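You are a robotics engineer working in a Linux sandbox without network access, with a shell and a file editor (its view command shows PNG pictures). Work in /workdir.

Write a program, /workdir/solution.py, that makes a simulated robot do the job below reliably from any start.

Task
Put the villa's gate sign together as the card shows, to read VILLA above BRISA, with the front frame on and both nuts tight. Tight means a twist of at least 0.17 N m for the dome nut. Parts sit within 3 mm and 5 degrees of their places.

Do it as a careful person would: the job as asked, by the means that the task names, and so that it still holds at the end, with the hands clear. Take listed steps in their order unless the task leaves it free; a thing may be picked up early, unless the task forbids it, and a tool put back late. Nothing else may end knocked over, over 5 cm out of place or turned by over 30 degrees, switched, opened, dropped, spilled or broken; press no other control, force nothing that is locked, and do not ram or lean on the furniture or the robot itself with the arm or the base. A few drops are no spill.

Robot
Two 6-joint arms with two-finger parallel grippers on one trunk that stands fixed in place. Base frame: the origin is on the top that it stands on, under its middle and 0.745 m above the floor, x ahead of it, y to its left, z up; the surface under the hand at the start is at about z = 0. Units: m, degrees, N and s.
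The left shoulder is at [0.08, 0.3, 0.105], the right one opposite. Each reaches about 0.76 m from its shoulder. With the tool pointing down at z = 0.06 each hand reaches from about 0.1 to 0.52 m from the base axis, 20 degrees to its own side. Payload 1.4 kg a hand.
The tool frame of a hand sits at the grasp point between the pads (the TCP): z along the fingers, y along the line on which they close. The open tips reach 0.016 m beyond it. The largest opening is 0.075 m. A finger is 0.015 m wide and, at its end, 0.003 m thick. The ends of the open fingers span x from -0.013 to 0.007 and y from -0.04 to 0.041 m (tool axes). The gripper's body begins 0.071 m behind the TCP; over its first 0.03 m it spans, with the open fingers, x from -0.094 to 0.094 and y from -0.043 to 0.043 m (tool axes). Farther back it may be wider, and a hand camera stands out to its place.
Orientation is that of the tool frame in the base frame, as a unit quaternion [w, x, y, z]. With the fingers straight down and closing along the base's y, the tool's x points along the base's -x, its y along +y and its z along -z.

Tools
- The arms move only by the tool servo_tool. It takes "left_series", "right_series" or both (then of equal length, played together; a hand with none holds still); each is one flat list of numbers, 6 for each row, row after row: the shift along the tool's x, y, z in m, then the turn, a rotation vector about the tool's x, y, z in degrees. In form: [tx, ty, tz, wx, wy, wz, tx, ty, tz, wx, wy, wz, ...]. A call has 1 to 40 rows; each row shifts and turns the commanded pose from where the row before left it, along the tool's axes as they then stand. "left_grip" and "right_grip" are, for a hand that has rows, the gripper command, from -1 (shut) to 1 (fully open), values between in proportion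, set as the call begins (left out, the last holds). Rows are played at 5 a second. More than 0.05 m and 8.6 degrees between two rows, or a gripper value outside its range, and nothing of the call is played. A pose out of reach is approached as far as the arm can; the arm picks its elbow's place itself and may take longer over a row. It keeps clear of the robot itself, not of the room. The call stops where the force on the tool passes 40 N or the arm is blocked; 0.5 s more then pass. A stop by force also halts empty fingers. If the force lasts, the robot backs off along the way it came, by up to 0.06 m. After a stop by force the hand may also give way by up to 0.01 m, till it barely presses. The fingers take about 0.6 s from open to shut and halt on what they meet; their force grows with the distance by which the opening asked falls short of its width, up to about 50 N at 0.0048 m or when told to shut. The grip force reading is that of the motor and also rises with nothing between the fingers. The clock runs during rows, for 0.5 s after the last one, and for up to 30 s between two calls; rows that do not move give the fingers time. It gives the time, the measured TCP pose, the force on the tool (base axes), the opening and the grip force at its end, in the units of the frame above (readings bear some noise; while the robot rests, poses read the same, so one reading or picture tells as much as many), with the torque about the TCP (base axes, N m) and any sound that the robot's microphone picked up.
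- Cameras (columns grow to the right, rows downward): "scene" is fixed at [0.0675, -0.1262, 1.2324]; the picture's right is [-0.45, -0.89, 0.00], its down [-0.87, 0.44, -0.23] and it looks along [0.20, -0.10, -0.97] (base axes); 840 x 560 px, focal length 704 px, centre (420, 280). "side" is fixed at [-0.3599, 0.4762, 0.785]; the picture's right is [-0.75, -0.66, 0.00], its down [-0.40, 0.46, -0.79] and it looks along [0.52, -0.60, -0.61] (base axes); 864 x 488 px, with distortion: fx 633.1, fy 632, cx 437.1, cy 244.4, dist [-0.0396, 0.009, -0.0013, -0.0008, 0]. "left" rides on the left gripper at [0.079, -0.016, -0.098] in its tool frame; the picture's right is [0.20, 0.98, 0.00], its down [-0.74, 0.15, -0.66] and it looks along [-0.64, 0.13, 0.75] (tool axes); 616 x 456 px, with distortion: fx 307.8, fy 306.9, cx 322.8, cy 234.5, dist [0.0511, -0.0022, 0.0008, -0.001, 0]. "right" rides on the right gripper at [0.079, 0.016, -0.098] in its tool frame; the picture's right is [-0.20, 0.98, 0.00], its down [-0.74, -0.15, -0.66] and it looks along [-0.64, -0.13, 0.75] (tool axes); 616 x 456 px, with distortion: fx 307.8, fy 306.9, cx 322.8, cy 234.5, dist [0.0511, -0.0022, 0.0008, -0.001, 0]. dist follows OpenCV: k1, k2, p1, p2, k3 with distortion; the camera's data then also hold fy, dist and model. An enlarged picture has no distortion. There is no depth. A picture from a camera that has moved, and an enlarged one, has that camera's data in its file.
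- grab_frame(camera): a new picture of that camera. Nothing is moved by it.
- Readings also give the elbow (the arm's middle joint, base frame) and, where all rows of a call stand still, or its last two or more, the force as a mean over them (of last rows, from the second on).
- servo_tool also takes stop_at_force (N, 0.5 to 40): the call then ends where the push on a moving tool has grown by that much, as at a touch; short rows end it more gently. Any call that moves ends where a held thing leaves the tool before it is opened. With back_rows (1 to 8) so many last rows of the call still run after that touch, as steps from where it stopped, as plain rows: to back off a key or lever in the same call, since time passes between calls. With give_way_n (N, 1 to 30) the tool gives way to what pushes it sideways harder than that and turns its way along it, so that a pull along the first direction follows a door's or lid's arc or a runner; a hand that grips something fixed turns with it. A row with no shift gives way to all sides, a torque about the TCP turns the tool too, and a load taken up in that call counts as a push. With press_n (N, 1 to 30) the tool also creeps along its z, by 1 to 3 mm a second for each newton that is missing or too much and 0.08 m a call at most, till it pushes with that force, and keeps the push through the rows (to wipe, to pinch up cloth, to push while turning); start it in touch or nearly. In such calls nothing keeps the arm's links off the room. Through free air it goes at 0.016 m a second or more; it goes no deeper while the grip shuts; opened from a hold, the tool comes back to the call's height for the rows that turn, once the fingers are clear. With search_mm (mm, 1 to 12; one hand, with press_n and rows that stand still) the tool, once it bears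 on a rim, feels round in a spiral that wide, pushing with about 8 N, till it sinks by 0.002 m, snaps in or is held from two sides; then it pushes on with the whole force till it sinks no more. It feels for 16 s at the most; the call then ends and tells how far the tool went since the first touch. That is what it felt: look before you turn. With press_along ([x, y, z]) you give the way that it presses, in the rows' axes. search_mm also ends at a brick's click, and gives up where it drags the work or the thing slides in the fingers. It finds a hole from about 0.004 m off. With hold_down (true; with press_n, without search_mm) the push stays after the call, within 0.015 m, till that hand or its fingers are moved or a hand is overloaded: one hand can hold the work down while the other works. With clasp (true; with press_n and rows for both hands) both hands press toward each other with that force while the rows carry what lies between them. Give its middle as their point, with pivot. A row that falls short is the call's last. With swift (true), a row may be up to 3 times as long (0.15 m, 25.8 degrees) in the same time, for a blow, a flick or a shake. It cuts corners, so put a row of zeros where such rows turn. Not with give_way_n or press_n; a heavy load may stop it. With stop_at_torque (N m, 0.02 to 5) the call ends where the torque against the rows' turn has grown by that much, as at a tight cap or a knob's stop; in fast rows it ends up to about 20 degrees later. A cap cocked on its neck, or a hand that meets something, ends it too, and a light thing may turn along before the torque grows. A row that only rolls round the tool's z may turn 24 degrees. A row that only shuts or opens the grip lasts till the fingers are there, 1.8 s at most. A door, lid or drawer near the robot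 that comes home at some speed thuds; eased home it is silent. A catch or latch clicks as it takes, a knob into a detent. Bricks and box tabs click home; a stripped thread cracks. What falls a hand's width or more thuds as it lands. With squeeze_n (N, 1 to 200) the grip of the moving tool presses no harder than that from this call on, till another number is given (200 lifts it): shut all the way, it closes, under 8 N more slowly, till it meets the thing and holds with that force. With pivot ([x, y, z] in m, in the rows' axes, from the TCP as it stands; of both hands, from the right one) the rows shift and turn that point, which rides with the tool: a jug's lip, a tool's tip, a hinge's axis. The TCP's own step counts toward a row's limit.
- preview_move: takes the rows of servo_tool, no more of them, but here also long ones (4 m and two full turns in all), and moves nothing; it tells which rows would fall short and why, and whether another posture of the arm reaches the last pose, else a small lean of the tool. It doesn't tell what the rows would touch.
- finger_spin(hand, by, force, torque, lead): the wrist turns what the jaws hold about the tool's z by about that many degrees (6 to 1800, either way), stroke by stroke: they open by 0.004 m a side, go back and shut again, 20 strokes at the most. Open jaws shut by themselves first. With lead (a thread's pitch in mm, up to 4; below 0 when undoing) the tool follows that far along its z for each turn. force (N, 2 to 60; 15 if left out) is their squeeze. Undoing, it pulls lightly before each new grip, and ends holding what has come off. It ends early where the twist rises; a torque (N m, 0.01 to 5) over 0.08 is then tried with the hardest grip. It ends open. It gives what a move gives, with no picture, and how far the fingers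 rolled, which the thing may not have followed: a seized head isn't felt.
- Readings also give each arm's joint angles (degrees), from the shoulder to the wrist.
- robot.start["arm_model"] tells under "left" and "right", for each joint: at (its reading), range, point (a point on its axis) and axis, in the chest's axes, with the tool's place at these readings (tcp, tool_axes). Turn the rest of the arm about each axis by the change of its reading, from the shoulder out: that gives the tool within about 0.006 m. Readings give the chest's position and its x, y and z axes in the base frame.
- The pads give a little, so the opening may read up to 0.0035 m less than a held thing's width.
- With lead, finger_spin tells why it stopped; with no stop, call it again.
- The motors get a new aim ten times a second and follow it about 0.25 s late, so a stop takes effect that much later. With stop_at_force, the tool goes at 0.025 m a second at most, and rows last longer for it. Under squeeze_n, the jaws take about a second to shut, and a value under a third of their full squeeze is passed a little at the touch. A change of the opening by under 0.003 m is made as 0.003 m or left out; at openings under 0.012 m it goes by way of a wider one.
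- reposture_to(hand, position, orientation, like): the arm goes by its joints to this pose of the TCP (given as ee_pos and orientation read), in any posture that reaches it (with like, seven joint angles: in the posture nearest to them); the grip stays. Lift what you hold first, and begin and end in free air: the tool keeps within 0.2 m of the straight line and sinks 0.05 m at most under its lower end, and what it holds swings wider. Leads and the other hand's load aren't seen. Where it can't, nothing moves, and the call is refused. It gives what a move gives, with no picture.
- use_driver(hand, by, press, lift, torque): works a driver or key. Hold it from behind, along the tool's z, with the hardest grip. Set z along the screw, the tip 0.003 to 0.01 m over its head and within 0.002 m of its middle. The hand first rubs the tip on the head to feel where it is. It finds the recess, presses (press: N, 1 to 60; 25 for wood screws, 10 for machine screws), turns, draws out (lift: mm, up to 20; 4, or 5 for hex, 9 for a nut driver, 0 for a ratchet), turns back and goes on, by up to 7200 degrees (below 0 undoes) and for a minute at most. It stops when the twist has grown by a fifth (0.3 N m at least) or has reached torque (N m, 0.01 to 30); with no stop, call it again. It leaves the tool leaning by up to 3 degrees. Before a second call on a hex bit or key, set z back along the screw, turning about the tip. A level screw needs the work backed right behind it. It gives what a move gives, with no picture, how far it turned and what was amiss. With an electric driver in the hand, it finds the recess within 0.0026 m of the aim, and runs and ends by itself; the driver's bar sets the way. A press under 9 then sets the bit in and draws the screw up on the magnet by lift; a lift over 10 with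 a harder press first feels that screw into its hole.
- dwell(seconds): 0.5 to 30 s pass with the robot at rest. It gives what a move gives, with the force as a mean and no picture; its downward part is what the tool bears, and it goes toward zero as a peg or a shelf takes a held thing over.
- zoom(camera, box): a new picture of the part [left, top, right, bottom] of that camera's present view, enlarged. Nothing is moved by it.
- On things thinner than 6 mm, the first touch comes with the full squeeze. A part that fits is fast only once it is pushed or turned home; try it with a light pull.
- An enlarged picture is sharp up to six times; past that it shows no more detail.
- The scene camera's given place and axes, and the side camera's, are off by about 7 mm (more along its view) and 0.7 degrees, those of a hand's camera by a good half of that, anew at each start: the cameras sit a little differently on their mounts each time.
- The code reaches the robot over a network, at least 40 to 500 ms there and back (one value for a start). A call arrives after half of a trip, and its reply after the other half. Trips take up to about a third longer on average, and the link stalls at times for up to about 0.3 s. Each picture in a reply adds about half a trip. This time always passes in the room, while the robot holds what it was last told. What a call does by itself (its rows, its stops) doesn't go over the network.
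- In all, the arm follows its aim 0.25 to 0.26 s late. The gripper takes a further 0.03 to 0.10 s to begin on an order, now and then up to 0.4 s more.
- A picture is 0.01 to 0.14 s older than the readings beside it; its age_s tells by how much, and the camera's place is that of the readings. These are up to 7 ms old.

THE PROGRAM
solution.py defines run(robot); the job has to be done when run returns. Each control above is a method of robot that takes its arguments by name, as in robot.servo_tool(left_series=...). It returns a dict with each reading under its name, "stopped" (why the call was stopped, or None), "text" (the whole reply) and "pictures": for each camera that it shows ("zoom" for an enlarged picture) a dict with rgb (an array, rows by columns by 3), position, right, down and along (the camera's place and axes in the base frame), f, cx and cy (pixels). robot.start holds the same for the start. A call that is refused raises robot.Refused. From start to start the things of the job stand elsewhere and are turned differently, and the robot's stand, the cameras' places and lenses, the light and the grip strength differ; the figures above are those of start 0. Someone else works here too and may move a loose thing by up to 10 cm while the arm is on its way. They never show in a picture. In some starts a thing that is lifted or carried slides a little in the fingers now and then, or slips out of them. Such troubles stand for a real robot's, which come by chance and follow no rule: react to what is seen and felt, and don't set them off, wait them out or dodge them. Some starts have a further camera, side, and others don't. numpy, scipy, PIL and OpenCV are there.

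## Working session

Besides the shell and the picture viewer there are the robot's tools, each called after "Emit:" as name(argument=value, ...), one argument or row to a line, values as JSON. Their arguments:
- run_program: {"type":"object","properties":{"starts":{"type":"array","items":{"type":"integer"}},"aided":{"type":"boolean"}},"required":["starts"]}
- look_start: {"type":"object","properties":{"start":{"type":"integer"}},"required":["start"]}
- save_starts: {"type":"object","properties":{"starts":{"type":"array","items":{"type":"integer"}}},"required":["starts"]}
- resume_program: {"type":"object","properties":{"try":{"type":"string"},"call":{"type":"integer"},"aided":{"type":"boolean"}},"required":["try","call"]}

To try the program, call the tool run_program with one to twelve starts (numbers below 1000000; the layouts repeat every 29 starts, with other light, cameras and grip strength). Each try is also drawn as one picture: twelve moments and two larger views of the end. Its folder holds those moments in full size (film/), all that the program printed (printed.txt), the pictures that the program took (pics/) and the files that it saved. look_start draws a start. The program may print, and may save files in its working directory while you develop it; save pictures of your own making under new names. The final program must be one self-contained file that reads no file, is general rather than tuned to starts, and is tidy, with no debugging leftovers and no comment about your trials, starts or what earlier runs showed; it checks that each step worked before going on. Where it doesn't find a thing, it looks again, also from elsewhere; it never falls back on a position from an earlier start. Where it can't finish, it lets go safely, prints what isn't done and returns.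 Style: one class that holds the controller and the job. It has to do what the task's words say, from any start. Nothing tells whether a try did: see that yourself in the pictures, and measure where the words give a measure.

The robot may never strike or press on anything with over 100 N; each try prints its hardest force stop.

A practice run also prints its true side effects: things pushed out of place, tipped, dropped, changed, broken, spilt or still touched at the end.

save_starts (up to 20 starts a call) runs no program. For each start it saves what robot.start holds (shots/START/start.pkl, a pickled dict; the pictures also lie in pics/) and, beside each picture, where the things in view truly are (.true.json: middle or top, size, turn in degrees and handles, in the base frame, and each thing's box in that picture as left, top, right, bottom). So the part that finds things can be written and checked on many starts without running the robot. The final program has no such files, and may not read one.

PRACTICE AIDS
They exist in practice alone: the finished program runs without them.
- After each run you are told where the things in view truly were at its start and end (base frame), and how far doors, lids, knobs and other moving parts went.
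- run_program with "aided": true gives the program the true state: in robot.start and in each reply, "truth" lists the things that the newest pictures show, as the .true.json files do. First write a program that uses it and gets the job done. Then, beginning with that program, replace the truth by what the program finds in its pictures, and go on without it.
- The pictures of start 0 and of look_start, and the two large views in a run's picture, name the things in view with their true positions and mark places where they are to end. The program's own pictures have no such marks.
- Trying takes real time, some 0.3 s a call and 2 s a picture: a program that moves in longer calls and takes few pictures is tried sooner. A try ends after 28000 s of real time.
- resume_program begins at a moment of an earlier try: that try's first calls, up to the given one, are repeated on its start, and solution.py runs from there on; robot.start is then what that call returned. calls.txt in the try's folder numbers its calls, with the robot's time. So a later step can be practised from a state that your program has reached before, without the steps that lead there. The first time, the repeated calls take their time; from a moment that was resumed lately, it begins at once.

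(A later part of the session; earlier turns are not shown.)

```bash
cd /workdir; cat parts/c_grasp.py; sed -n 1,400p parts/d_class.py
```

```text
# ---------------------------------------------------------------- grasps and the room that the hand takes

HOVER, TRAY_END = 45, 76.2
TIGHT = 0.37  # N m beyond the wrist's friction: twice what is asked, as the reading is rough
RADIUS = {"tile": 34, "sign": 125, "frame": 115, **dict.fromkeys(NUTS, 16)}
SHAPES = {"tile": [TILE_SHAPE], "frame": FRAME_SHAPES, **dict.fromkeys(NUTS, [disc(0, 0, 13)])}
HEIGHT = {"tile": TILE_TOP, "frame": FRAME_TOP, "nut": NUT_TOP, "toppled nut": 2 * BELLY}
UNDERSIDE = {"tile": box((-15, 0, 15), (-29, -10, 10, 29)), **dict.fromkeys(NUTS, prism(disc(0, 0, 13)[::3], 0, 0)),
             "frame": np.vstack([box(np.linspace(-82, 82, 15), (-68, -62, 0, 62, 68)), box((-108, 108), (-9, 9)),
                                 box((-82, -76, 76, 82), np.linspace(-56, 56, 10))])}
HAND_BODY = np.vstack([box(np.linspace(-94, 6, 5), (-44, -22, 0, 22, 44), (-70, -100)), box((25,), (-12, 12), (-110,)),
                       box((63, 95), (-30, 0, 30), (-82, -114)), box((-76, -44, -12), (-32, 0, 32), (-140, -190))])
WRIST_BODY = box((-40, 0, 40, 80), (-45, 0, 45), (-45, 20, 85))
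FOREARM_BODY = box(np.linspace(0, 210, 8), (-42, 0, 42), (15,))


def hand_points(opening, width):
    """Points of the hand in the tool frame, for fingers that go from an opening to a width."""
    levels = (TIP, -6, 3), (4, -16, 5), (-11, -30, 8), (-32, -48, 17), (-60, -75, 26)
    fingers = [box(np.linspace(far, 6, 3), s * np.array([width / 2 + 2.6, opening / 2, opening / 2 + thick]), (z,))
               for z, far, thick in levels for s in (1, -1)]
    return np.vstack(fingers + [HAND_BODY])


HAND_MARGIN = np.clip(0.14 * (TIP - hand_points(0, 0)[:, 2]), 0, 10)


def make_grasps(ways, leans):
    """Ways are (place of the fingertips, turn, width, opening, cost, most lean at which the part can be mounted)."""
    return [{"tool": shift(*tips) @ shift(z=3.5 * abs(np.sin(lean * DEG))) @ turn(2, yaw * DEG) @ DOWN
             @ turn(1, -lean * DEG) @ shift(z=-TIP),
             "width": width, "opening": opening, "cost": cost + (lean / 12) ** 2, "mounts": abs(lean) <= most,
             "points": hand_points(opening, width), "closed": hand_points(width + 4, width)}
            for tips, yaw, width, opening, cost, most in ways for lean in leans]


GRASPS = {
    "tile": make_grasps([((0, 0, 5.2), yaw, 58, opening, cost, 24)
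                         for yaw in (0, 180) for opening, cost in ((72, 0), (64, 2))]
                        + [((0, y, 3.5), yaw, 30, opening, cost + abs(y) / 6, -1)
                           for yaw in (90, 270) for y in (0, 14, -14) for opening, cost in ((44, 0.5), (36, 2.5))],
                        (0, 8, -8, 16, -16, 24, -24, 32, -32)),
    "nut": make_grasps([((0, 0, 2.8), yaw, 25.5, 42, 0, 0) for yaw in range(0, 360, 15)],
                       (0, 10, -10, 20, -20, 30, -30)),
    "toppled nut": make_grasps([((0, 0, 7.5), yaw, 25.5, 42, 0, 90) for yaw in (0, 180)],
                               (0, 12, -12, 22, -22, 30, -30, 36, -36, 41, -41, 44, -43)),
    "frame": make_grasps([((0, y, 0.6), yaw, width, 30, cost, 16) for yaw in (0, 180)
                          for y, width, cost in ((0, 13.8, 0), (65.35, 10.7, 5), (-65.35, 10.7, 5))],
                         (0, 8, -8, 16, -16, 24, -24)),
}


def part_blocks(kind, T):
    """Corners of convex blocks that cover a part with a little to spare."""
    return [apply(T, prism(shape + np.sign(shape - shape.mean(0)), 0, HEIGHT[kind])) for shape in SHAPES[kind]]


def height_at(heights, points):
    cells = np.nan_to_num((points[..., :2] - MAP[::2]) / CELL).astype(int)
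    return heights[np.clip(cells[..., 1], 0, heights.shape[0] - 1), np.clip(cells[..., 0], 0, heights.shape[1] - 1)]


def headroom(heights, points, needed=0):
    return (points[..., 2] - needed - height_at(heights, points)).min(-1)


def resting(heights, kind, T):
    """How a part comes to rest, at its place and turn, on what lies under it: with its middle as low as can be."""
    points = UNDERSIDE[kind] * (0.8 if kind == "tile" else 1)
    floor = height_at(heights, apply(level(T), points)).astype(float)
    if kind in NUTS or not np.ptp(floor):
        return level(T, floor.max())
    z, along, across = linprog([1, 0, 0], -np.c_[np.ones(len(points)), points[:, :2]], -floor, bounds=(None, None)).x
    return level(T, z) @ turn(1, -np.arctan(along)) @ turn(0, np.arctan(across))


def robot_heights(offsets):
    """The robot's own plates, pedestals and mast, given how far off each arm's foot appears on the map.

    A wall behind the mast keeps either arm from reaching round it.
    """
    heights = np.zeros(plane_grid(*MAP, CELL).shape[:2], np.float32)
    for hand in SIDE:
        paint(heights, shift(*offsets[hand]) @ arm_base(hand), rectangle(-36, 36, -99, 99), 16, 0)
        paint(heights, shift(*offsets[hand]) @ arm_base(hand), disc(0, 0, 46), 150, 0)
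    for shape, height in ((disc(0, 0, 50), 30), (disc(0, 0, 28), 900), (rectangle(-300, 0, -16, 16), 900)):
        paint(heights, shift(*sum(offsets.values()) / 2), shape, height, 0)
    return heights


# ---------------------------------------------------------------- the controller

# Doubt about an arm before it has seen anything: joint zeros, place of its base, place of its fingertips.
ARM_DOUBT = np.r_[np.full(6, 1.5 * DEG), 12, 12, 4, 0.8 * DEG, 0.8 * DEG, DEG, 1, 1, 1]
ODD = 25  # squared standard deviations beyond which a sighting is not believed
# Every joint ends a move coming from the side of RUN_UP, so that friction and backlash always leave the same lag.
RUN_UP = np.array([1.2, -1.2, -1.6, 2.4, 1.2, 1.2]) * DEG
FRICTION = np.sign(RUN_UP) * 0.25 * DEG
LIFTING = np.array([False, True, True, True, False, False])
PARKED = np.array([142, 15, 72, 82, 90, 0]) * DEG
RAISED = np.array([0, 0, 90, 83, 90, 0]) * DEG
LOOKOUTS = [(swing, -100) for swing in (100, 55, 10, -35, -70)] + [(swing, 90) for swing in (-65, -25, 15, 55, 95)]
UNITS = np.array([1000, 1000, 1000, DEG, DEG, DEG])


class GateSign:
    """A step that goes wrong, is refused or has no solution raises; the job then lets go, surveys and carries on."""

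    def __init__(self, robot):
        self.robot, self.reading = robot, dict(robot.start)
        self.troubles = RuntimeError, ValueError, IndexError, robot.Refused
        self.lens = dict(robot.start["pictures"])
        self.mount = {hand: inverse(self.read_pose(hand)) @ camera_pose(self.lens[hand]) for hand in SIDE}
        self.errors = {hand: np.zeros(len(ARM_DOUBT)) for hand in SIDE}
        self.doubt = {hand: np.diag(ARM_DOUBT ** 2) for hand in SIDE}
        self.aim = {hand: self.joints(hand) for hand in SIDE}
        self.lag = {hand: np.zeros(6) for hand in SIDE}
        self.trail = dict.fromkeys(SIDE)
        self.calibrated, self.oriented, self.parked = set(), set(), set()
        self.feet = dict.fromkeys(SIDE, np.zeros(2))
        self.fixtures = robot_heights(self.feet)
        self.scenery = np.full_like(self.fixtures, np.nan)
        self.sign, self.rest, self.loose, self.held = None, None, [], None
        self.sign_found, self.frame_lifted = False, False
        self.tiles, self.framed, self.nuts = {}, False, {}
        self.ground, self.avoided, self.surveys = [], [], 0

    # ---- readings and the model of each arm

    def call(self, tool, **arguments):
        reply = getattr(self.robot, tool)(**arguments)
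        self.reading.update(reply)
        self.count = getattr(self, "count", 0) + 1  #D
        self.odd(reply)  #D
        return reply

    def read_pose(self, hand):
        w, x, y, z = self.reading[hand + "_orientation"]
        return pose(Rotation.from_quat([x, y, z, w]).as_matrix(), np.multiply(self.reading[hand + "_ee_pos"], 1000))

    def joints(self, hand):
        q = solve(hand, self.read_pose(hand))
        if np.isnan(q).any():
            q = np.delete(self.reading[hand + "_joint angles"], 2) * DEG
            if hand == "left":
                q = q * (-1, 1, 1, 1, -1, -1) + (0, 0, 0, 0, np.pi, 0)
        return q

    def opening(self, hand):
        return self.reading[hand + "_grip_width"] * 1000

    def true_pose(self, hand, q, errors=None):
        e = self.errors[hand] if errors is None else errors
        base = arm_base(hand) @ to_pose(e[..., 6:12]) @ inverse(arm_base(hand))
        return base @ forward(hand, q + e[..., :6]) @ pose(p=e[..., 12:])

    def joints_for(self, hand, T):
        e = self.errors[hand]
        base = arm_base(hand) @ inverse(to_pose(e[6:12])) @ inverse(arm_base(hand))
        return solve(hand, base @ T @ pose(p=-e[12:])) - e[:6]

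    def tool(self, hand):
        return self.true_pose(hand, self.joints(hand))

    def corrected(self, hand, errors, doubt, q, relative, mapped):
        """An arm's errors and doubt after it has seen a flat-lying part of the map, and how surprising that sight was.

        The part's place on the table is left out if it is too surprising, for then the part has been moved.
        """
        steps = np.diag(ARM_DOUBT) * 1e-3
        tools = self.true_pose(hand, q, errors + np.vstack([0 * ARM_DOUBT, steps]))
        miss = to_vector(inverse(mapped) @ tools @ relative)
        J = (miss[1:] - miss[0]).T / np.diag(steps)
        noise = np.diag(np.array([4, 4, 0.6, 0.35 * DEG, 0.35 * DEG, DEG]) ** 2)
        for rows in ([2, 3, 4], [0, 1, 5]):
            spread = np.linalg.inv(J[rows] @ doubt @ J[rows].T + noise[np.ix_(rows, rows)])
            surprise = min(miss[0, rows] @ spread @ miss[0, rows], ODD)
            if surprise == ODD:
                break
            gain = doubt @ J[rows].T @ spread
            change = -gain @ miss[0, rows]
            errors, doubt = errors + change, doubt - gain @ J[rows] @ doubt
            miss[0] += J @ change
        return errors, doubt, surprise

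    def learn(self, hand, sightings):
        """Makes the arm's model anew from a few sightings, of which any one may be of a part that has been moved."""
        trials = []
        for first in range(len(sightings)):
            errors, doubt, total = np.r_[np.zeros(6), self.feet[hand], np.zeros(7)], np.diag(ARM_DOUBT ** 2), 0
            for sighting in sightings[first:] + sightings[:first]:
                errors, doubt, surprise = self.corrected(hand, errors, doubt, *sighting)
                total += surprise
            trials.append((total, errors, doubt))
        self.trace(f"bearings {hand} {np.round([trial[0] for trial in trials])}")  #D
        _, self.errors[hand], self.doubt[hand] = min(trials, key=lambda trial: trial[0])

    # ---- moving

    def rows(self, hand, path):
        poses = forward(hand, np.vstack([self.aim[hand], path]))
        return to_vector(inverse(poses[:-1]) @ poses[1:]) / UNITS

    def play(self, hand, path, **options):
        """Leads the arm's command from where it is through joint postures. Tells whether a torque stop ended it."""
        rows = self.rows(hand, np.vstack([path, path[-1]]))
        self.parked.discard(hand)
        for chunk in np.array_split(rows, (len(rows) + 39) // 40):
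            reply = self.call("servo_tool", **{hand + "_series": chunk.ravel().tolist()}, **options)
            stopped = reply["stopped"] or next((key for key in reply if "out of reach" in key), None)
            if stopped:
                self.aim[hand] = self.joints(hand)
                if "left the tool" in stopped:
                    self.held = None
                if "stop_at_torque" in options and "torque" in stopped:
                    return True
                raise RuntimeError(f"the {hand} arm was stopped: {stopped}")
        self.aim[hand] = path[-1]
        return False

    def allowed(self, hand, stations, then=np.zeros((0, 6))):
        """Whether the robot would go through stations and on to further postures without coming too near itself."""
        path = self.densify(hand, [self.aim[hand], *stations], 12)
        path = np.vstack([path[np.unique(np.linspace(0, len(path) - 1, 39 - len(then)).round().astype(int))], then])
        if np.isnan(path).any():
            return False
        reply = self.call("preview_move", **{hand + "_series": self.rows(hand, path).ravel().tolist()})
        return not any("fall short" in key for key in reply)

    def densify(self, hand, stations, step):
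        """Postures along straight joint paths after the first station, at most step mm apart, slow at both ends."""
        fine = np.vstack([np.linspace(a, b, 40) for a, b in zip(stations, stations[1:])])
        poses = forward(hand, fine)
        shifts, turns = np.linalg.norm(to_vector(inverse(poses[:-1]) @ poses[1:]).reshape(-1, 2, 3), axis=2).T
        length = np.r_[0, np.cumsum(np.maximum(shifts, turns * step / (7 * DEG)) + 1e-9)]
        count = int(length[-1] / step) + 1
        paces = np.ones(count) if count < 3 else np.r_[0.35, 0.7, np.ones(count - 1), 0.7, 0.35]
        marks = np.cumsum(paces) / paces.sum() * length[-1]
        return np.stack([np.interp(marks, length, column) for column in fine.T], 1)

    def posture(self, hand, T):
        q = self.joints_for(hand, T)
        if leeway(q) < 0.5 * DEG:
            raise RuntimeError(f"a pose is out of the {hand} arm's reach")
        return q

    def arrive(self, hand, stations, step, trust, **options):
        """Goes through stations to a last one, by way of the run-up, and notes how far the joints stay behind."""
        goal = stations[-1]
        start = np.clip(goal + RUN_UP, JOINT_LOW, JOINT_HIGH)
        path = self.densify(hand, [self.aim[hand], *stations[:-1], start], step)
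        self.play(hand, np.vstack([path, goal + np.outer((1, 0.6, 0.25, 0), start - goal)]), **options)
        self.trace(f"lag {np.round((goal - self.joints(hand)) / DEG, 2)} was {np.round(self.lag[hand] / DEG, 2)}")  #D
        change = np.clip(goal - self.joints(hand) - self.lag[hand], -1.5 * DEG, 1.5 * DEG)
        self.lag[hand] = np.clip(self.lag[hand] + trust * change, -3.5 * DEG, 3.5 * DEG)

    def steer(self, hand, target):
        """A short move through free air to a true tool pose."""
        self.arrive(hand, [self.posture(hand, target) + self.lag[hand]], 12, 0.5)

    def sink(self, hand, target):
        """Goes straight down to a true tool pose, or until something holds the soft arm up. Returns the height left."""
        goal = self.posture(hand, target)
        reverses = (goal - self.joints(hand)) * RUN_UP > 0
        goal = np.where(LIFTING, goal + self.lag[hand] + 2 * FRICTION * reverses, self.aim[hand] + FRICTION)
        self.play(hand, self.densify(hand, [np.where(LIFTING, self.aim[hand], goal), goal], 4))
        self.trace(f"sunk to {v6(inverse(target) @ self.tool(hand))}")  #D
        return self.height_over(hand, target)

    def nudge(self, hand, *shifts):
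        """Shifts the command by each of a few small offsets from where it is now."""
        change = [self.posture(hand, pose(p=offset) @ self.tool(hand)) - self.joints(hand) for offset in shifts]
        self.play(hand, self.aim[hand] + np.array(change))

    def tip_height(self, hand):
        return apply(self.tool(hand), [(0, 0, TIP)])[0, 2]

    def height_over(self, hand, target):
        return self.tip_height(hand) - apply(target, [(0, 0, TIP)])[0, 2]

    def miss(self, hand, target, lever):
        """How far the fingertips, or what they hold at a lever's length, are from a target. Height counts for less."""
        here, there = self.tool(hand) @ shift(z=TIP), target @ shift(z=TIP)
        tilt_x, tilt_y, yaw = to_vector(here @ inverse(there))[3:]
        x, y, z = here[:3, 3] - there[:3, 3]
        return max(np.hypot(x, y), abs(z) / 2.5, lever * abs(yaw), lever * np.hypot(tilt_x, tilt_y) / 2)

    @staticmethod
    def jaws(hand, opening):
        return {} if opening is None else {hand + "_grip": float(opening / 37.5 - 1)}

    def grip(self, hand, opening, rows=3, squeeze=200):
        self.call("servo_tool", **{hand + "_series": [0.0] * 6 * rows}, **self.jaws(hand, opening), squeeze_n=squeeze)

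    def room(self, hand, q, heights, points):
        """The least spare height under the hand and the forearm in each posture."""
        _, fore, wrist, _ = links(hand, q + self.errors[hand][:6])
        arm = np.concatenate([apply(fore, FOREARM_BODY), apply(wrist, WRIST_BODY)], -2)
        gripper = apply(self.true_pose(hand, q), points)
        return np.minimum(headroom(heights, gripper, HAND_MARGIN), headroom(heights, arm, 10))

    def routes(self, hand, goal, opening=None):
        """A few routes to a posture, as lists of stations: first the lowest that keep the hand and its load clear."""
        heights, now = self.heights([self.held], 12), self.joints(hand)
        points = hand_points(max(self.opening(hand), opening or 0), self.opening(hand))
        routes = []
        for rises in sorted(product((0, 0.15, 0.35, 0.65, 1), repeat=2), key=sum):
            stations = [q + rise * (RAISED - q) * (0, 1, 1, 1, 1, 0) for q, rise in zip((now, goal + RUN_UP), rises)]
            stations.append(goal)
            path = self.densify(hand, [now] + stations, 8)
            spare = self.room(hand, path, heights, points)
            if self.held:
                load = apply(self.true_pose(hand, path) @ self.held["hold"], UNDERSIDE[self.held["kind"]])
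                spare = np.minimum(spare, headroom(heights, load))
            routes.append((np.maximum(12 - spare, 0).sum(), stations))
        routes.sort(key=lambda route: route[0])
        self.trace(f"routes {hand} {np.round(goal / DEG)} worst {routes[0][0]:.0f}")  #D
        return [stations for cost, stations in routes[:6] if cost <= 1.5 * routes[0][0] + 20]

    def travel(self, hand, goal, opening=None):
        """A long move. Where the robot allows no route, the arm first goes back along its last one.

        The command drifts with every call, so before and after a long move it is reckoned from the readings.
        """
        for trail in (self.trail[hand], None):
            self.aim[hand] = self.joints(hand)
            routes = self.routes(hand, goal, opening)
            route = next((route for route in routes if self.allowed(hand, route)), None)
            if route or trail is None:
                break
            back = trail[np.abs(trail - self.aim[hand]).max(1).argmin()::-1]
            self.trace(f"retrace {len(back)}")  #D
            self.play(hand, self.densify(hand, [self.aim[hand], *back], 24))
        route = route or routes[0]
        self.trail[hand] = np.vstack([self.aim[hand], self.densify(hand, [self.aim[hand], *route], 24)])
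        self.arrive(hand, route, 24 if self.held else 36, 1, **self.jaws(hand, opening))
        self.aim[hand], self.lag[hand] = self.joints(hand) - FRICTION, -FRICTION

    def park(self, hand):
        if hand not in self.parked:
            self.travel(hand, PARKED * (SIDE[hand], 1, 1, 1, 1, 1), 75)
            self.parked.add(hand)

    def swing(self, hand, degrees, roll=0):
        """Holds the hand high up, turned to its own side."""
        self.travel(hand, RAISED + np.array([degrees, 0, 0, 0, 0, roll]) * SIDE[hand] * DEG, 75)

    def take_turn(self, hand):
        for other in SIDE:
            if other != hand:
                self.park(other)

    @staticmethod
    def above(T, height):
        """A tool pose lifted straight up at first, and then along the tool's axis."""
        return shift(z=min(height, 18)) @ T @ shift(z=-max(height - 18, 0))

    def rise(self, hand, lift=HOVER):
        """Lifts the hand off its work, as far as it reaches."""
        goals = self.joints_for(hand, np.array([self.above(self.tool(hand), z) for z in np.linspace(0, lift, 6)]))
        goals = goals[np.logical_and.accumulate(leeway(goals) > 0)]
        if len(goals) > 1:
            offset = np.where(LIFTING, self.lag[hand] + 2 * FRICTION, self.aim[hand] - self.joints(hand))
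            self.play(hand, np.vstack([goals[0], self.densify(hand, list(goals), 10)]) + offset)

    # ---- looking

    def eye(self, camera):
        return self.tool(camera) @ self.mount[camera] if camera in SIDE else camera_pose(self.lens[camera])

    def look(self, camera, centre=None, radius=None):
        """An undistorted picture of a camera's whole field, or enlarged round a point."""
        lens = self.lens[camera]
        size = np.array(lens["rgb"].shape[1::-1], float)
        middle, half = size / 2, size / 2
        if centre is not None:
            uv, depth = project({**lens, "pose": self.eye(camera)}, [centre])
            half = size / 2 * np.clip(radius * lens["f"] / depth[0] / (size[1] / 2), 0.15, 1)
            middle = np.clip(uv[0], half, size - half)
        window = np.round(np.r_[middle - half, middle + half]).astype(int).tolist()
        view = make_view(self.call("zoom", camera=camera, box=window)["pictures"]["zoom"], self.eye(camera))
        if camera in SIDE and camera in self.calibrated:
            return masked(view, [apply(self.tool(camera), block) for block in hand_blocks(self.opening(camera))])
        return view

    def calibrate(self, hand):
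        """Finds where the hand's camera really sits, from the outline of its open fingers."""
        view = self.look(hand, apply(self.tool(hand), [(0, 0, -5)])[0], 58)
        view["pose"] = self.mount[hand]
        model = partial(finger_edges, opening=self.opening(hand))
        T, share, count = locate(view, model, np.eye(4), 12, (5, 5, 5, 0.3, 0.3, 0.3))
        self.note(f"fingers {hand} {v6(T)} {share:.2f} {count}", view, [(model, T)])  #D
        if share > 0.8 and count > 60:
            self.mount[hand] = inverse(T) @ self.mount[hand]
            self.calibrated.add(hand)

    def model(self, part):
        if part["kind"] == "toppled nut":
            return partial(nut_edges, tilt=part["tilt"])
        return EDGES.get(part["kind"], self.sign_model)

    def find(self, view, part, guess, radius, slack):
        """Locates a part in a view. A frame that lies on the tiles shows best by its windows."""
        if part["kind"] == "frame" and self.frame_lifted:
            T, share, count = locate(view, window_edges, guess, radius, slack)
            if share > 0.72 and count > 90:
                return T, share, count
        return locate(view, self.model(part), guess, radius, slack)

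    @staticmethod
    def slack(kind, aside, up, tilt, yaw):
        """How far a fit may leave its guess. A nut is too small and too round to tell its own height and tilt."""
        if kind in NUTS:
            up, tilt, yaw = 0.15, 0.01, 0.01 if kind == "nut" else yaw
        return aside, aside, up, tilt, tilt, yaw

    def uncluttered(self, view, look, cover=None):
        """The view without the iron that hides a tile, or that could be taken for the frame."""
        if look == "frame":
            return masked(view, [apply(self.sign["pose"], prism(shape, 0, BOSS_TOP)) for shape in SIGN_IRON])
        return view if cover is None else masked(view, part_blocks("frame", cover))

    def identify(self, camera, look, guess):
        """Takes a close look at a likely place. Returns the part that lies there, if any."""
        near, kind, heights = camera in SIDE, look.split()[0], self.things(self.loose)

        def settled(T):
            return level(T, guess[2, 3]) if kind == "sign" or look == "frame on rest" else resting(heights, kind, T)

        cover = next((part["pose"] for part in self.loose
                      if part["kind"] == "frame" and look == "tile" and gap(part["pose"], guess) < 170), None)
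        view = self.uncluttered(self.look(camera, guess[:3, 3], RADIUS[kind] + 25), look, cover)
        again = spot(view, look, guess[2, 3], np.repeat(guess[:2, 3], 2) + (-16, 16, -16, 16))
        starts = [guess] + [settled(T) for _, T in again[:1]]
        lean = 6 if starts[-1][2, 3] > 0 and look != "frame on rest" else 3 if near else 0.5
        slack = self.slack(kind, 6, 15 if cover is None else 3, lean, 6)
        T, share, count = best_fit(self.find(view, {"kind": kind}, start, 6 + lean, slack) for start in starts)
        model = self.model({"kind": kind})  #D
        tilt = 0
        if kind == "nut":
            *other, angle, hole = locate_toppled(view, T)
            self.trace(f"upright {share:.2f} {count} toppled {other[1]:.2f} {other[2]} tilt {angle / DEG:.0f} hole {hole:.2f}")  #D
            odds = 0.7 if hole > 0.5 else 1.25 if angle < 105 * DEG else 2.5
            if angle > 70 * DEG and other[1] * other[2] > odds * share * count:
                kind, tilt, (T, share, count) = "toppled nut", angle, other
                model = self.model({"kind": kind, "tilt": tilt})  #D
        letter, lead, likeness = read_letter(view, T) if kind == "tile" else (None, 1, 1)
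        self.note(f"seen {look} {letter} {v6(T)} share {share:.2f} {count} letter {likeness:.2f} {lead:.2f}", view, [(model, T)])  #D
        if share < 0.4 or count < (60 if kind == "frame" else 25) or likeness < 0.55 or lead < 0.05:
            return None
        eye, z = view["pose"][:3, 3], settled(T)[2, 3]
        T[:3, 3] = eye + (T[:3, 3] - eye) * (eye[2] - z) / (eye[2] - T[2, 3])
        T = settled(T)
        exact = not near and kind not in NUTS and cover is None and (T[2, 3] == 0 or look == "frame on rest")
        return {"kind": kind, "letter": letter, "tilt": tilt, "pose": T, "mapped": T if exact else None,
                "cover": None if cover is None or T[2, 3] > 0 else inverse(T) @ cover}

    def missing(self):
        """What has still to be found: kinds of parts, and letters for the tiles."""
        wanted = Counter(WORDS[row][i] for row, i in product(range(2), range(5)) if (row, i) not in self.tiles)
        wanted.update(sign=not self.sign_found, frame=not self.framed, nut=2 - len(self.nuts))
        return wanted - Counter(part["letter"] or part["kind"].split()[-1] for part in self.loose)

    def guesses(self, camera, view, look):
        """Places in a view that are worth a closer look for a part."""
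        kind = look.split()[0]
        if kind == "frame" and self.frame_lifted == (look == "frame on rest"):
            return []
        if look == "frame on sign":
            return [self.sign["pose"] @ shift(z=BOSS_TOP)] * (camera == "scene")
        if look.endswith("on sign"):
            places = spot(view, look, WALL_TOP, np.repeat(self.sign["pose"][:2, 3], 2) + (-125, 125, -125, 125))
        else:
            places = spot(self.uncluttered(view, look), look, REST_TOP * (look == "frame on rest"), TABLE)
        known = [self.sign["pose"]] if kind == "sign" and self.sign else []
        self.trace(f"spots {look} {[(round(float(a), 2), *T[:2, 3].round().astype(int).tolist()) for a, T in places[:4]]}")  #D
        return known + [T for likeness, T in places[:16 if kind == "tile" else 5] if likeness > 0.34 or look == "frame"]

    def find_feet(self):
        """Puts the robot itself on the map where the scene camera shows it, since that camera is a little off."""
        view, found = self.look("scene"), {}
        for hand in SIDE:
            guess = level(arm_base(hand)) @ turn(2, np.pi * (hand == "left"))
            T, share, count = locate(view, foot_edges, guess, 45, (20, 20, 0.1, 0.01, 0.01, 1))
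            if share > 0.65 and count > 25:
                found[hand] = (T - guess)[:2, 3]
        if found:
            self.feet = {hand: found.get(hand, sum(found.values()) / len(found)) for hand in SIDE}
```

```bash
cd /workdir; sed -n 400,780p parts/d_class.py
```

```text
            self.feet = {hand: found.get(hand, sum(found.values()) / len(found)) for hand in SIDE}
        self.trace(f"feet {self.feet}")  #D
        self.fixtures = robot_heights(self.feet)
        for hand in SIDE:
            self.errors[hand][6:8] = self.feet[hand]

    def wants(self, kind):
        return any(key == kind or (kind == "tile" and key in LETTERS) for key in self.missing())

    def taken(self, look):
        """Places where a part of this look is already known to be, or cannot be."""
        kind = look.split()[0]
        mounted = {"tile": list(self.tiles.values()), "nut": [shift(STUD_X * end) for end in self.nuts]}.get(kind, [])
        mounted += [np.eye(4)] * (look == "frame on rest")
        return ([part["pose"] for part in self.loose if part["kind"].endswith(kind)]
                + [self.sign["pose"] @ T for T in mounted])

    def search(self, camera):
        """Adds what a camera shows to the map and to the list of parts."""
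        view = self.look(camera)
        for look in LOOKS:
            kind = look.split()[0]
            for guess in self.guesses(camera, view, look) if self.wants(kind) and (self.sign or kind == "sign") else []:
                taken = self.taken(look)
                if not self.wants(kind) or any(gap(guess, T) < (45 if camera in SIDE else 9) for T in taken):
                    continue
                part = self.identify(camera, look, guess)
                if not part or any(gap(part["pose"], T) <= 9 for T in taken):
                    continue
                if kind == "sign":
                    self.sign, self.sign_found = {**part, "mapped": part["pose"]}, True
                elif (part["letter"] or kind) in self.missing():
                    self.loose.append(part)
                    self.ground.append(part["pose"][:2, 3])
                    self.rest = part["pose"] if look == "frame on rest" else self.rest
        frames = [part["pose"] for part in self.loose if part["kind"] == "frame"]
        chart = scenery(view, self.sign and self.sign["pose"], frames + [self.rest] * (self.rest is not None))
        self.scenery = np.where(np.isnan(self.scenery), chart, self.scenery)

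    def survey(self):
        """Finds the sign and the loose parts afresh, looking on from other places as long as something is missing."""
        for hand in SIDE:
            self.park(hand)
            if hand not in self.calibrated:
                self.calibrate(hand)
        if not self.surveys:
            self.find_feet()
        self.loose, self.sign_found = [], False
        if self.sign:
            self.sign["pose"] = self.sign["mapped"]
        self.search("scene")
        for degrees in (75, 30):
            if self.missing() or len(self.calibrated) < 2:
                for hand in SIDE:
                    self.swing(hand, degrees)
                    if hand not in self.calibrated:
                        self.calibrate(hand)
                self.search("scene")
        self.surveys += 1
        for hand in SIDE:
            if self.sign_found and hand not in self.oriented:
                self.get_bearings(hand)
        for hand, (degrees, roll) in product(SIDE, LOOKOUTS):
            if self.missing():
                self.take_turn(hand)
                self.swing(hand, degrees + 12 * (self.surveys % 3), roll)
                self.search(hand)
        self.note(f"survey: missing {dict(self.missing())}", chart=True)  #D
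        if not self.sign_found:
            raise RuntimeError("the sign is not found")

    def surroundings(self):
        """A map of how high the robot, the pots and the card stand. What no camera has shown counts as a pot."""
        return np.maximum(self.fixtures, np.nan_to_num(self.scenery, nan=POT_TOP))

    def things(self, without):
        """A map of how high the things of the job stand, leaving out some loose parts."""
        heights = np.zeros_like(self.fixtures)
        for part in self.loose:
            if not any(part is other for other in without):
                for shape in SHAPES[part["kind"]]:
                    top = apply(part["pose"], prism(shape, 0, HEIGHT[part["kind"]]))[:, 2].max()
                    paint(heights, part["pose"], shape, max(top, HEIGHT[part["kind"]]), 0)
        if self.rest is not None:
            paint(heights, self.rest, rectangle(-61, 61, -78, 78), REST_TOP, 0)
        if self.sign:
            T = level(self.sign["pose"])
            for shape in SIGN_SHAPES:
                paint(heights, T, shape, PLATE_TOP, 0)
            for end in (1, -1):
                radius, top = (13, STUD_TOP + 15) if end in self.nuts else (4, STUD_TOP)
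                paint(heights, T, disc(STUD_X * end, 0, radius), top, 0)
            for tile in self.tiles.values():
                paint(heights, T @ tile, TILE_SHAPE * 0.94, PLATE_TOP + TILE_TOP, 0)
            if len(self.tiles) == 10:
                paint(heights, T, rectangle(-80, 80, -66, 66), PLATE_TOP + TILE_TOP, 0)
            for shape in FRAME_SHAPES * self.framed:
                paint(heights, T, shape, NUT_SEAT, 0)
        return heights

    def heights(self, without=(), margin=2):
        kernel = cv2.getStructuringElement(cv2.MORPH_ELLIPSE, (2 * margin // CELL | 1,) * 2)
        return np.maximum(cv2.dilate(np.maximum(self.things(without), self.fixtures), kernel), self.surroundings())

    def sight(self, hand, part, radius, view=None):
        """Renews a part's pose, in the frame of this arm's model, from its own camera. Returns the sighting."""
        kind, rough = part["kind"], radius > 8
        model = self.model(part)  #D
        T = guess = part["pose"]
        view = whole = view or self.look(hand, T[:3, 3], RADIUS[kind] + radius + 4)
        yaw = 5 if rough else 0.5
        up, tilt = (1.2, 0.5) if kind == "sign" and radius < 30 else (radius, yaw)
        if part["cover"] is not None:
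            up, tilt = (2, 0.7) if rough else (0.5, 0.3)
        slack = self.slack(kind, radius, min(up, 20), tilt, yaw)
        for reach in (radius, 4) if rough and part["cover"] is not None else (radius,):
            if part["cover"] is not None:
                view = masked(whole, part_blocks("frame", T @ part["cover"]))
            T, share, count = self.find(view, part, T, reach, slack)
        if share < 0.7 and radius > 30:
            bounds = np.repeat(guess[:2, 3], 2) + (-radius, radius, -radius, radius)
            places = [pose(guess[:3, :3], S[:3, 3]) for look in LOOKS if look.startswith(kind)
                      for _, S in spot(view, look, guess[2, 3], bounds)[:2]]
            T, share, count = best_fit([(T, share, count)] + [self.find(view, part, S, 12, slack) for S in places])
        self.note(f"sight {kind} moved {v6(inverse(part['pose']) @ T)} {share:.2f} {count}", view, [(model, T)])  #D
        letter = read_letter(view, T)[0] if kind == "tile" and rough else None
        if share < 0.45 or count < 20 or letter not in (part["letter"], None):
            raise RuntimeError(f"the {kind} is not where it was")
        sighting = self.joints(hand), inverse(self.tool(hand)) @ T, part["mapped"]
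        if 8 < radius < 30 and part["mapped"] is not None:
            errors, doubt, _ = self.corrected(hand, self.errors[hand], self.doubt[hand], *sighting)
            self.errors[hand], self.doubt[hand] = errors, doubt
        part["pose"] = self.tool(hand) @ sighting[1]
        return sighting

    def sign_model(self, eye):
        """The edges of the sign with what has been put on it."""
        edges = [sign_edges(eye, self.framed)]
        points, along, colour = tile_edges(eye)
        inner = np.flatnonzero((np.abs(points[:, 0]) < 14) & (np.abs(points[:, 1]) < 26))[::2]
        edges += [(apply(T, points[inner]), along[inner] @ T[:3, :3].T, colour[inner]) for T in self.tiles.values()]
        return merged(edges)

    def hover(self, hand, goal, height, tolerance, look, lever=30):
        """Comes to rest over a goal, again and again until a look shows the hand to be close enough."""
        for attempt in range(8):
            self.steer(hand, self.above(goal(), height))
            look()
            self.trace(f"hover {height}: miss {self.miss(hand, self.above(goal(), height), lever):.2f} {v6(inverse(self.above(goal(), height) @ shift(z=TIP)) @ self.tool(hand) @ shift(z=TIP))}")  #D
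            if self.miss(hand, self.above(goal(), height), lever) < tolerance * (1 + attempt / 6):
                return
        raise RuntimeError("the hand does not settle over its goal")

    # ---- planning

    def effort(self, hand, poses, grasps, heights, fingers, spare):
        """What it costs to use each grasp (columns) on a part at each pose (rows); infinite where it cannot be done."""
        tools = poses[:, None] @ np.array([grasp["tool"] for grasp in grasps])
        points = np.array([grasp[fingers] for grasp in grasps])
        cost = np.zeros(tools.shape[:2])
        for height in (HOVER, 0, 18, 32):
            rows, columns = np.nonzero(np.isfinite(cost))
            q = self.joints_for(hand, self.above(tools[rows, columns], height))
            free = leeway(q) / DEG
            fine = free > spare
            fine[fine] = self.room(hand, q[fine], heights, points[columns[fine]]) > -0.5
            strain = 12 / np.maximum(free, 1) + np.maximum(q[:, 2] / DEG - 136, 0)
            cost[rows, columns] = np.where(fine, np.maximum(cost[rows, columns], strain), np.inf)
        for other, T, penalty in self.avoided:
            if other == hand:
                cost[(np.abs(tools - T)[..., :3, :3].max((-1, -2)) < 0.1) & (gap(tools, T) < 10)] += penalty
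        return cost

    def penalty(self, hand, T):
        """What it costs that the robot may refuse to come so near itself as a tool pose needs."""
        route = self.routes(hand, self.posture(hand, self.above(T, HOVER)))[0]
        for margin, cost in ((7, 0), (2, 10)):
            postures = self.joints_for(hand, np.array([pose(p=offset) @ self.above(T, height) for height in (15, 0)
                                                       for offset in box((-margin, margin), (-margin, margin))]))
            if self.allowed(hand, route, np.vstack([route[-1] + RUN_UP, postures[:4] + RUN_UP, postures])):
                return cost
        return np.inf

    def plan(self, part, goals, heights, extra):
        """The best next move of a part: (cost, hand, grasp, pose, whether that pose is a goal or only on the way)."""
        grasps, moves, picks, ends = GRASPS[part["kind"]], [], {}, {}
        own = np.array([grasp["cost"] for grasp in grasps])
        barred = [0 if grasp["mounts"] else np.inf for grasp in grasps]
        for hand in SIDE:
            picks[hand] = own + self.effort(hand, part["pose"][None], grasps, heights, "points", 4)[0]
            end = self.effort(hand, goals, grasps, heights, "closed", 4) + barred
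            ends[hand] = own + end.min(0) + extra[hand]
            i = (picks[hand] + ends[hand]).argmin()
            moves.append((picks[hand][i] + ends[hand][i], hand, grasps[i], goals[end[:, i].argmin()], True))
        return min(moves, key=lambda move: move[0]), picks, ends

    def detour(self, part, goals, heights, picks, ends):
        """The best move of a part to a pose on the table from which its goal is easier to reach."""
        grasps, stages, moves = GRASPS[part["kind"]], self.stages(part, heights), [(np.inf,)]

        def best_few(costs, count):
            return [i for i in np.argsort(costs)[:count] if np.isfinite(costs[i]) and len(stages)]

        onward = 40 + np.maximum(*(gap(stages, arm_base(hand)) for hand in SIDE)) / 30
        for hand in SIDE:
            chosen = best_few(ends[hand], 4)
            if chosen:
                cost = 2 * self.effort(hand, stages, [grasps[i] for i in chosen], heights, "points", 12)
                onward = np.minimum(onward, (cost + [ends[hand][i] + grasps[i]["cost"] for i in chosen]).min(1))
        onward += 6 + (gap(stages, part["pose"]) + gap(stages, goals[0])) / 250
        for hand in SIDE:
            for i in best_few(picks[hand], 4):
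                cost = picks[hand][i] + self.effort(hand, stages, [grasps[i]], heights, "points", 8)[:, 0] + onward
                moves.append((cost.min(), hand, grasps[i], stages[cost.argmin()], False))
        return min(moves, key=lambda move: move[0])

    def stages(self, part, heights):
        """Poses on the bare table, among the robot and the parts, where a part can be set down for a new grasp."""
        clear = cv2.distanceTransform((heights == 0).astype(np.uint8), cv2.DIST_L2, 5) * CELL
        hull = cv2.convexHull(np.float32([T[:2, 3] for T in (self.sign["pose"], *map(arm_base, SIDE))] + self.ground))
        spots = plane_grid(90, 540, -620, 620, 30).reshape(-1, 3)
        spots = spots[(height_at(clear, spots) > RADIUS[part["kind"]] + 22) & (np.hypot(*spots.T[:2]) > 200)]
        spots = [p for p in spots if cv2.pointPolygonTest(hull, p[:2].tolist(), False) > 0
                 and all(gap(pose(p=p), arm_base(hand)) > 190 for hand in SIDE)]
        return np.array([flat(x, y, yaw * DEG) for x, y, _ in spots for yaw in range(0, 360, 30)]).reshape(-1, 4, 4)

    # ---- handling

    def get_bearings(self, hand):
        """Looks at a few parts from well above, so that the arm's model is good before the hand goes low."""
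        heights, sightings = self.heights(margin=40), []
        parts = [part for part in [self.sign] + self.loose if part["mapped"] is not None]
        for part in sorted(parts, key=lambda part: abs(gap(part["mapped"], arm_base(hand)) - 300)):
            if len(sightings) == 4 or any(gap(part["mapped"], T) < 110 for *_, T in sightings):
                continue
            q = self.joints_for(hand, flat(*part["mapped"][:2, 3], np.arange(0, 360, 20) * DEG, 85) @ DOWN)
            fine = (leeway(q) > 5 * DEG) & (self.room(hand, np.nan_to_num(q), heights, hand_points(75, 75)) > 25)
            if fine.any():
                self.take_turn(hand)
                with suppress(RuntimeError):
                    self.travel(hand, q[fine][np.abs(q[fine, 5] - (len(sightings) - 1.5) * 40 * DEG).argmin()], 75)
                    sightings.append(self.sight(hand, {**part, "pose": part["mapped"]}, 60))
        if sightings:
            self.learn(hand, sightings)
            self.oriented.add(hand)

    def pick(self, hand, part, grasp):
        """Takes a part up, unless a close look shows a nut to lie otherwise than was thought, or the frame to be on."""
        def goal():
            return part["pose"] @ grasp["tool"]

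        self.travel(hand, self.posture(hand, self.above(goal(), HOVER)), grasp["opening"])
        seen = self.identify(hand, "nut", part["pose"]) if part["kind"] in NUTS else None
        if seen and abs(seen["tilt"] - part["tilt"]) > 20 * DEG:
            return part.update(seen)
        if part["kind"] == "frame" and gap(part["pose"], self.sign["pose"]) < 6 and self.check_frame(hand, part, 25):
            return
        self.sight(hand, part, 25)
        part["mapped"], extra = None, 0
        for attempt in range(4):
            self.hover(hand, goal, 15, 1.2, lambda: self.sight(hand, part, 5))
            left = self.sink(hand, shift(z=-extra) @ goal()) - extra
            if abs(left) < 1.6 + 0.3 * attempt:
                break
            extra = np.clip(extra + left / 2, -2, 2)
        else:
            raise RuntimeError(f"the fingers do not get down to the {part['kind']}")
        self.grip(hand, 0, 4)
        part.update(hand=hand, width=self.opening(hand), grasp=grasp, hold=inverse(grasp["tool"]))
        self.note(f"gripped {self.opening(hand):.1f} force {self.reading[hand + '_finger_force']}")  #D
        if not grasp["width"] - 4.5 < part["width"] < grasp["width"] + 1.5:
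            self.grip(hand, grasp["opening"])
            raise RuntimeError(f"the fingers did not close on the {part['kind']}")
        self.held = part
        self.frame_lifted |= part["kind"] == "frame"
        if part["cover"] is not None:
            self.draw_out(hand, part)
        self.rise(hand)
        self.check_hold(hand, self.look(hand, (self.tool(hand) @ part["hold"])[:3, 3], RADIUS[part["kind"]] + 8), 5)

    def draw_out(self, hand, part):
        """Slides a tile out from under the end of the frame, which juts out over its rest."""
        frame, part["cover"] = part["pose"] @ part["cover"], None
        heights = np.zeros_like(self.fixtures)
        for shape in FRAME_SHAPES:
            paint(heights, frame, shape, 1, 5)
        away = frame[:3, 0] * np.sign((inverse(frame) @ part["pose"])[0, 3])
        face = apply(part["pose"], box(np.linspace(-15, 15, 5), np.linspace(-29, 29, 8)))
        steps = [step for step in range(5, 60, 5) if height_at(heights, face + away * (step - 5)).any()]
        if steps:
            self.nudge(hand, *[away * step + (0, 0, 3) for step in steps])

    def check_hold(self, hand, view, radius):
        """Measures how the held part sits in the fingers. Returns the view with that part masked."""
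        part, tool = self.held, self.tool(hand)
        kind, model = part["kind"], self.model(part)
        if self.opening(hand) < part["width"] - 3:
            self.held = None
            raise RuntimeError(f"the {kind} has slipped out of the fingers")
        slack = self.slack(kind, *[radius / 2] * 4)
        same = fit(view, model, tool @ part["hold"], slack, (0.6, 0.6))
        T, share, count = locate(view, model, tool @ part["hold"], radius, slack)
        if count < 1.05 * same[2]:
            T, share, count = same
        if share < 0.6 and kind not in NUTS:
            swings = shift(z=12) @ turn(1, np.array([0, 8, -8, 16, -16, 28, -28]) * DEG) @ shift(z=-12)
            fits = [locate(view, model, tool @ swing @ part["hold"], 10, (5,) * 6) for swing in swings]
            T, share, count = best_fit([(T, share, count)] + fits)
        self.note(f"hold {kind} changed {v6(inverse(tool @ part['hold']) @ T)} {share:.2f} {count}", view, [(model, T)])  #D
        if share < 0.4:
            raise RuntimeError(f"the {kind} is not seen in the fingers")
        part["hold"] = inverse(tool) @ T
        x, y, z, *angles = to_vector(part["grasp"]["tool"] @ part["hold"])
        if np.linalg.norm(angles) > 12 * DEG or abs(z) > 3.5 + 4 * (kind == "frame") or np.hypot(x, y) > 12:
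            raise RuntimeError(f"the {kind} has slid in the fingers")
        return masked(view, part_blocks(kind, T))

    def release(self, hand, extra):
        part, self.held = self.held, None
        part["pose"] = self.tool(hand) @ part["hold"]
        self.grip(hand, min(part["width"] + extra, 75))
        self.rise(hand)

    def set_down(self, hand, T):
        """Puts the held part on the bare table."""
        part = self.held
        goal = T @ inverse(part["hold"])
        self.travel(hand, self.posture(hand, self.above(goal, HOVER)))
        self.steer(hand, self.above(goal, 28))
        if self.sink(hand, shift(z=-2) @ goal) > 6.5:
            paint(self.scenery, T, disc(0, 0, RADIUS[part["kind"]]), STUD_TOP, 0)
            raise RuntimeError("something lies where the table was bare")
        self.release(hand, 12)
        if tilt_of(T) > DEG:
            return self.survey()
        part["pose"] = level(part["pose"])
        self.sight(hand, part, 12)
        part["pose"] = level(part["pose"])

    def put_aside(self, hand):
        """Puts the held part on the nearest free place that its present hold allows."""
        part = self.held
        self.rise(hand, max(HOVER + 15 - self.tip_height(hand), 0))
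        heights = self.heights([part])
        stages = self.stages(part, heights)
        grasp = {"tool": inverse(part["hold"]), "points": hand_points(part["width"] + 12, part["width"])}
        if len(stages):
            cost = self.effort(hand, stages, [grasp], heights + 3 * np.sign(heights) - 3, "points", 6)[:, 0]
            cost += np.abs(gap(stages, self.sign["pose"]) - 270) / 15 + gap(stages, self.tool(hand)) / 100
            if np.isfinite(cost).any():
                self.set_down(hand, stages[cost.argmin()])

    def watch(self, hand, radius):
        """One picture that renews both the hold on the carried part and the pose of the sign."""
        self.sight(hand, self.sign, radius, self.check_hold(hand, self.look(hand), 3))

    def carry(self, hand, place, height=HOVER):
        """Brings the held part over a place on the sign."""
        self.sign["pose"] = self.sign["mapped"]
        self.travel(hand, self.posture(hand, self.above(self.tool_for(place), height)))
        self.watch(hand, 25)

    def hold_over(self, hand, place, height, tolerance, lever=30):
        """Brings the held part to rest at a height over a place on the sign, with both in view."""
        self.hover(hand, lambda: self.tool_for(place), height, tolerance, lambda: self.watch(hand, 4), lever)

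    def on_sign(self, hand):
        """Where the held part is in the sign's frame."""
        return inverse(self.sign["pose"]) @ self.tool(hand) @ self.held["hold"]

    def tips_over_load(self):
        """How high the fingertips are over the underside of what they hold."""
        return apply(inverse(self.held["hold"]), box((-5.6, 5.6), (0,), (TIP + 0.6,)))[:, 2].min()

    def tool_for(self, place):
        return self.sign["pose"] @ place @ inverse(self.held["hold"])

    # ---- the three steps of the job

    @staticmethod
    def slot_pose(slot, x=None):
```

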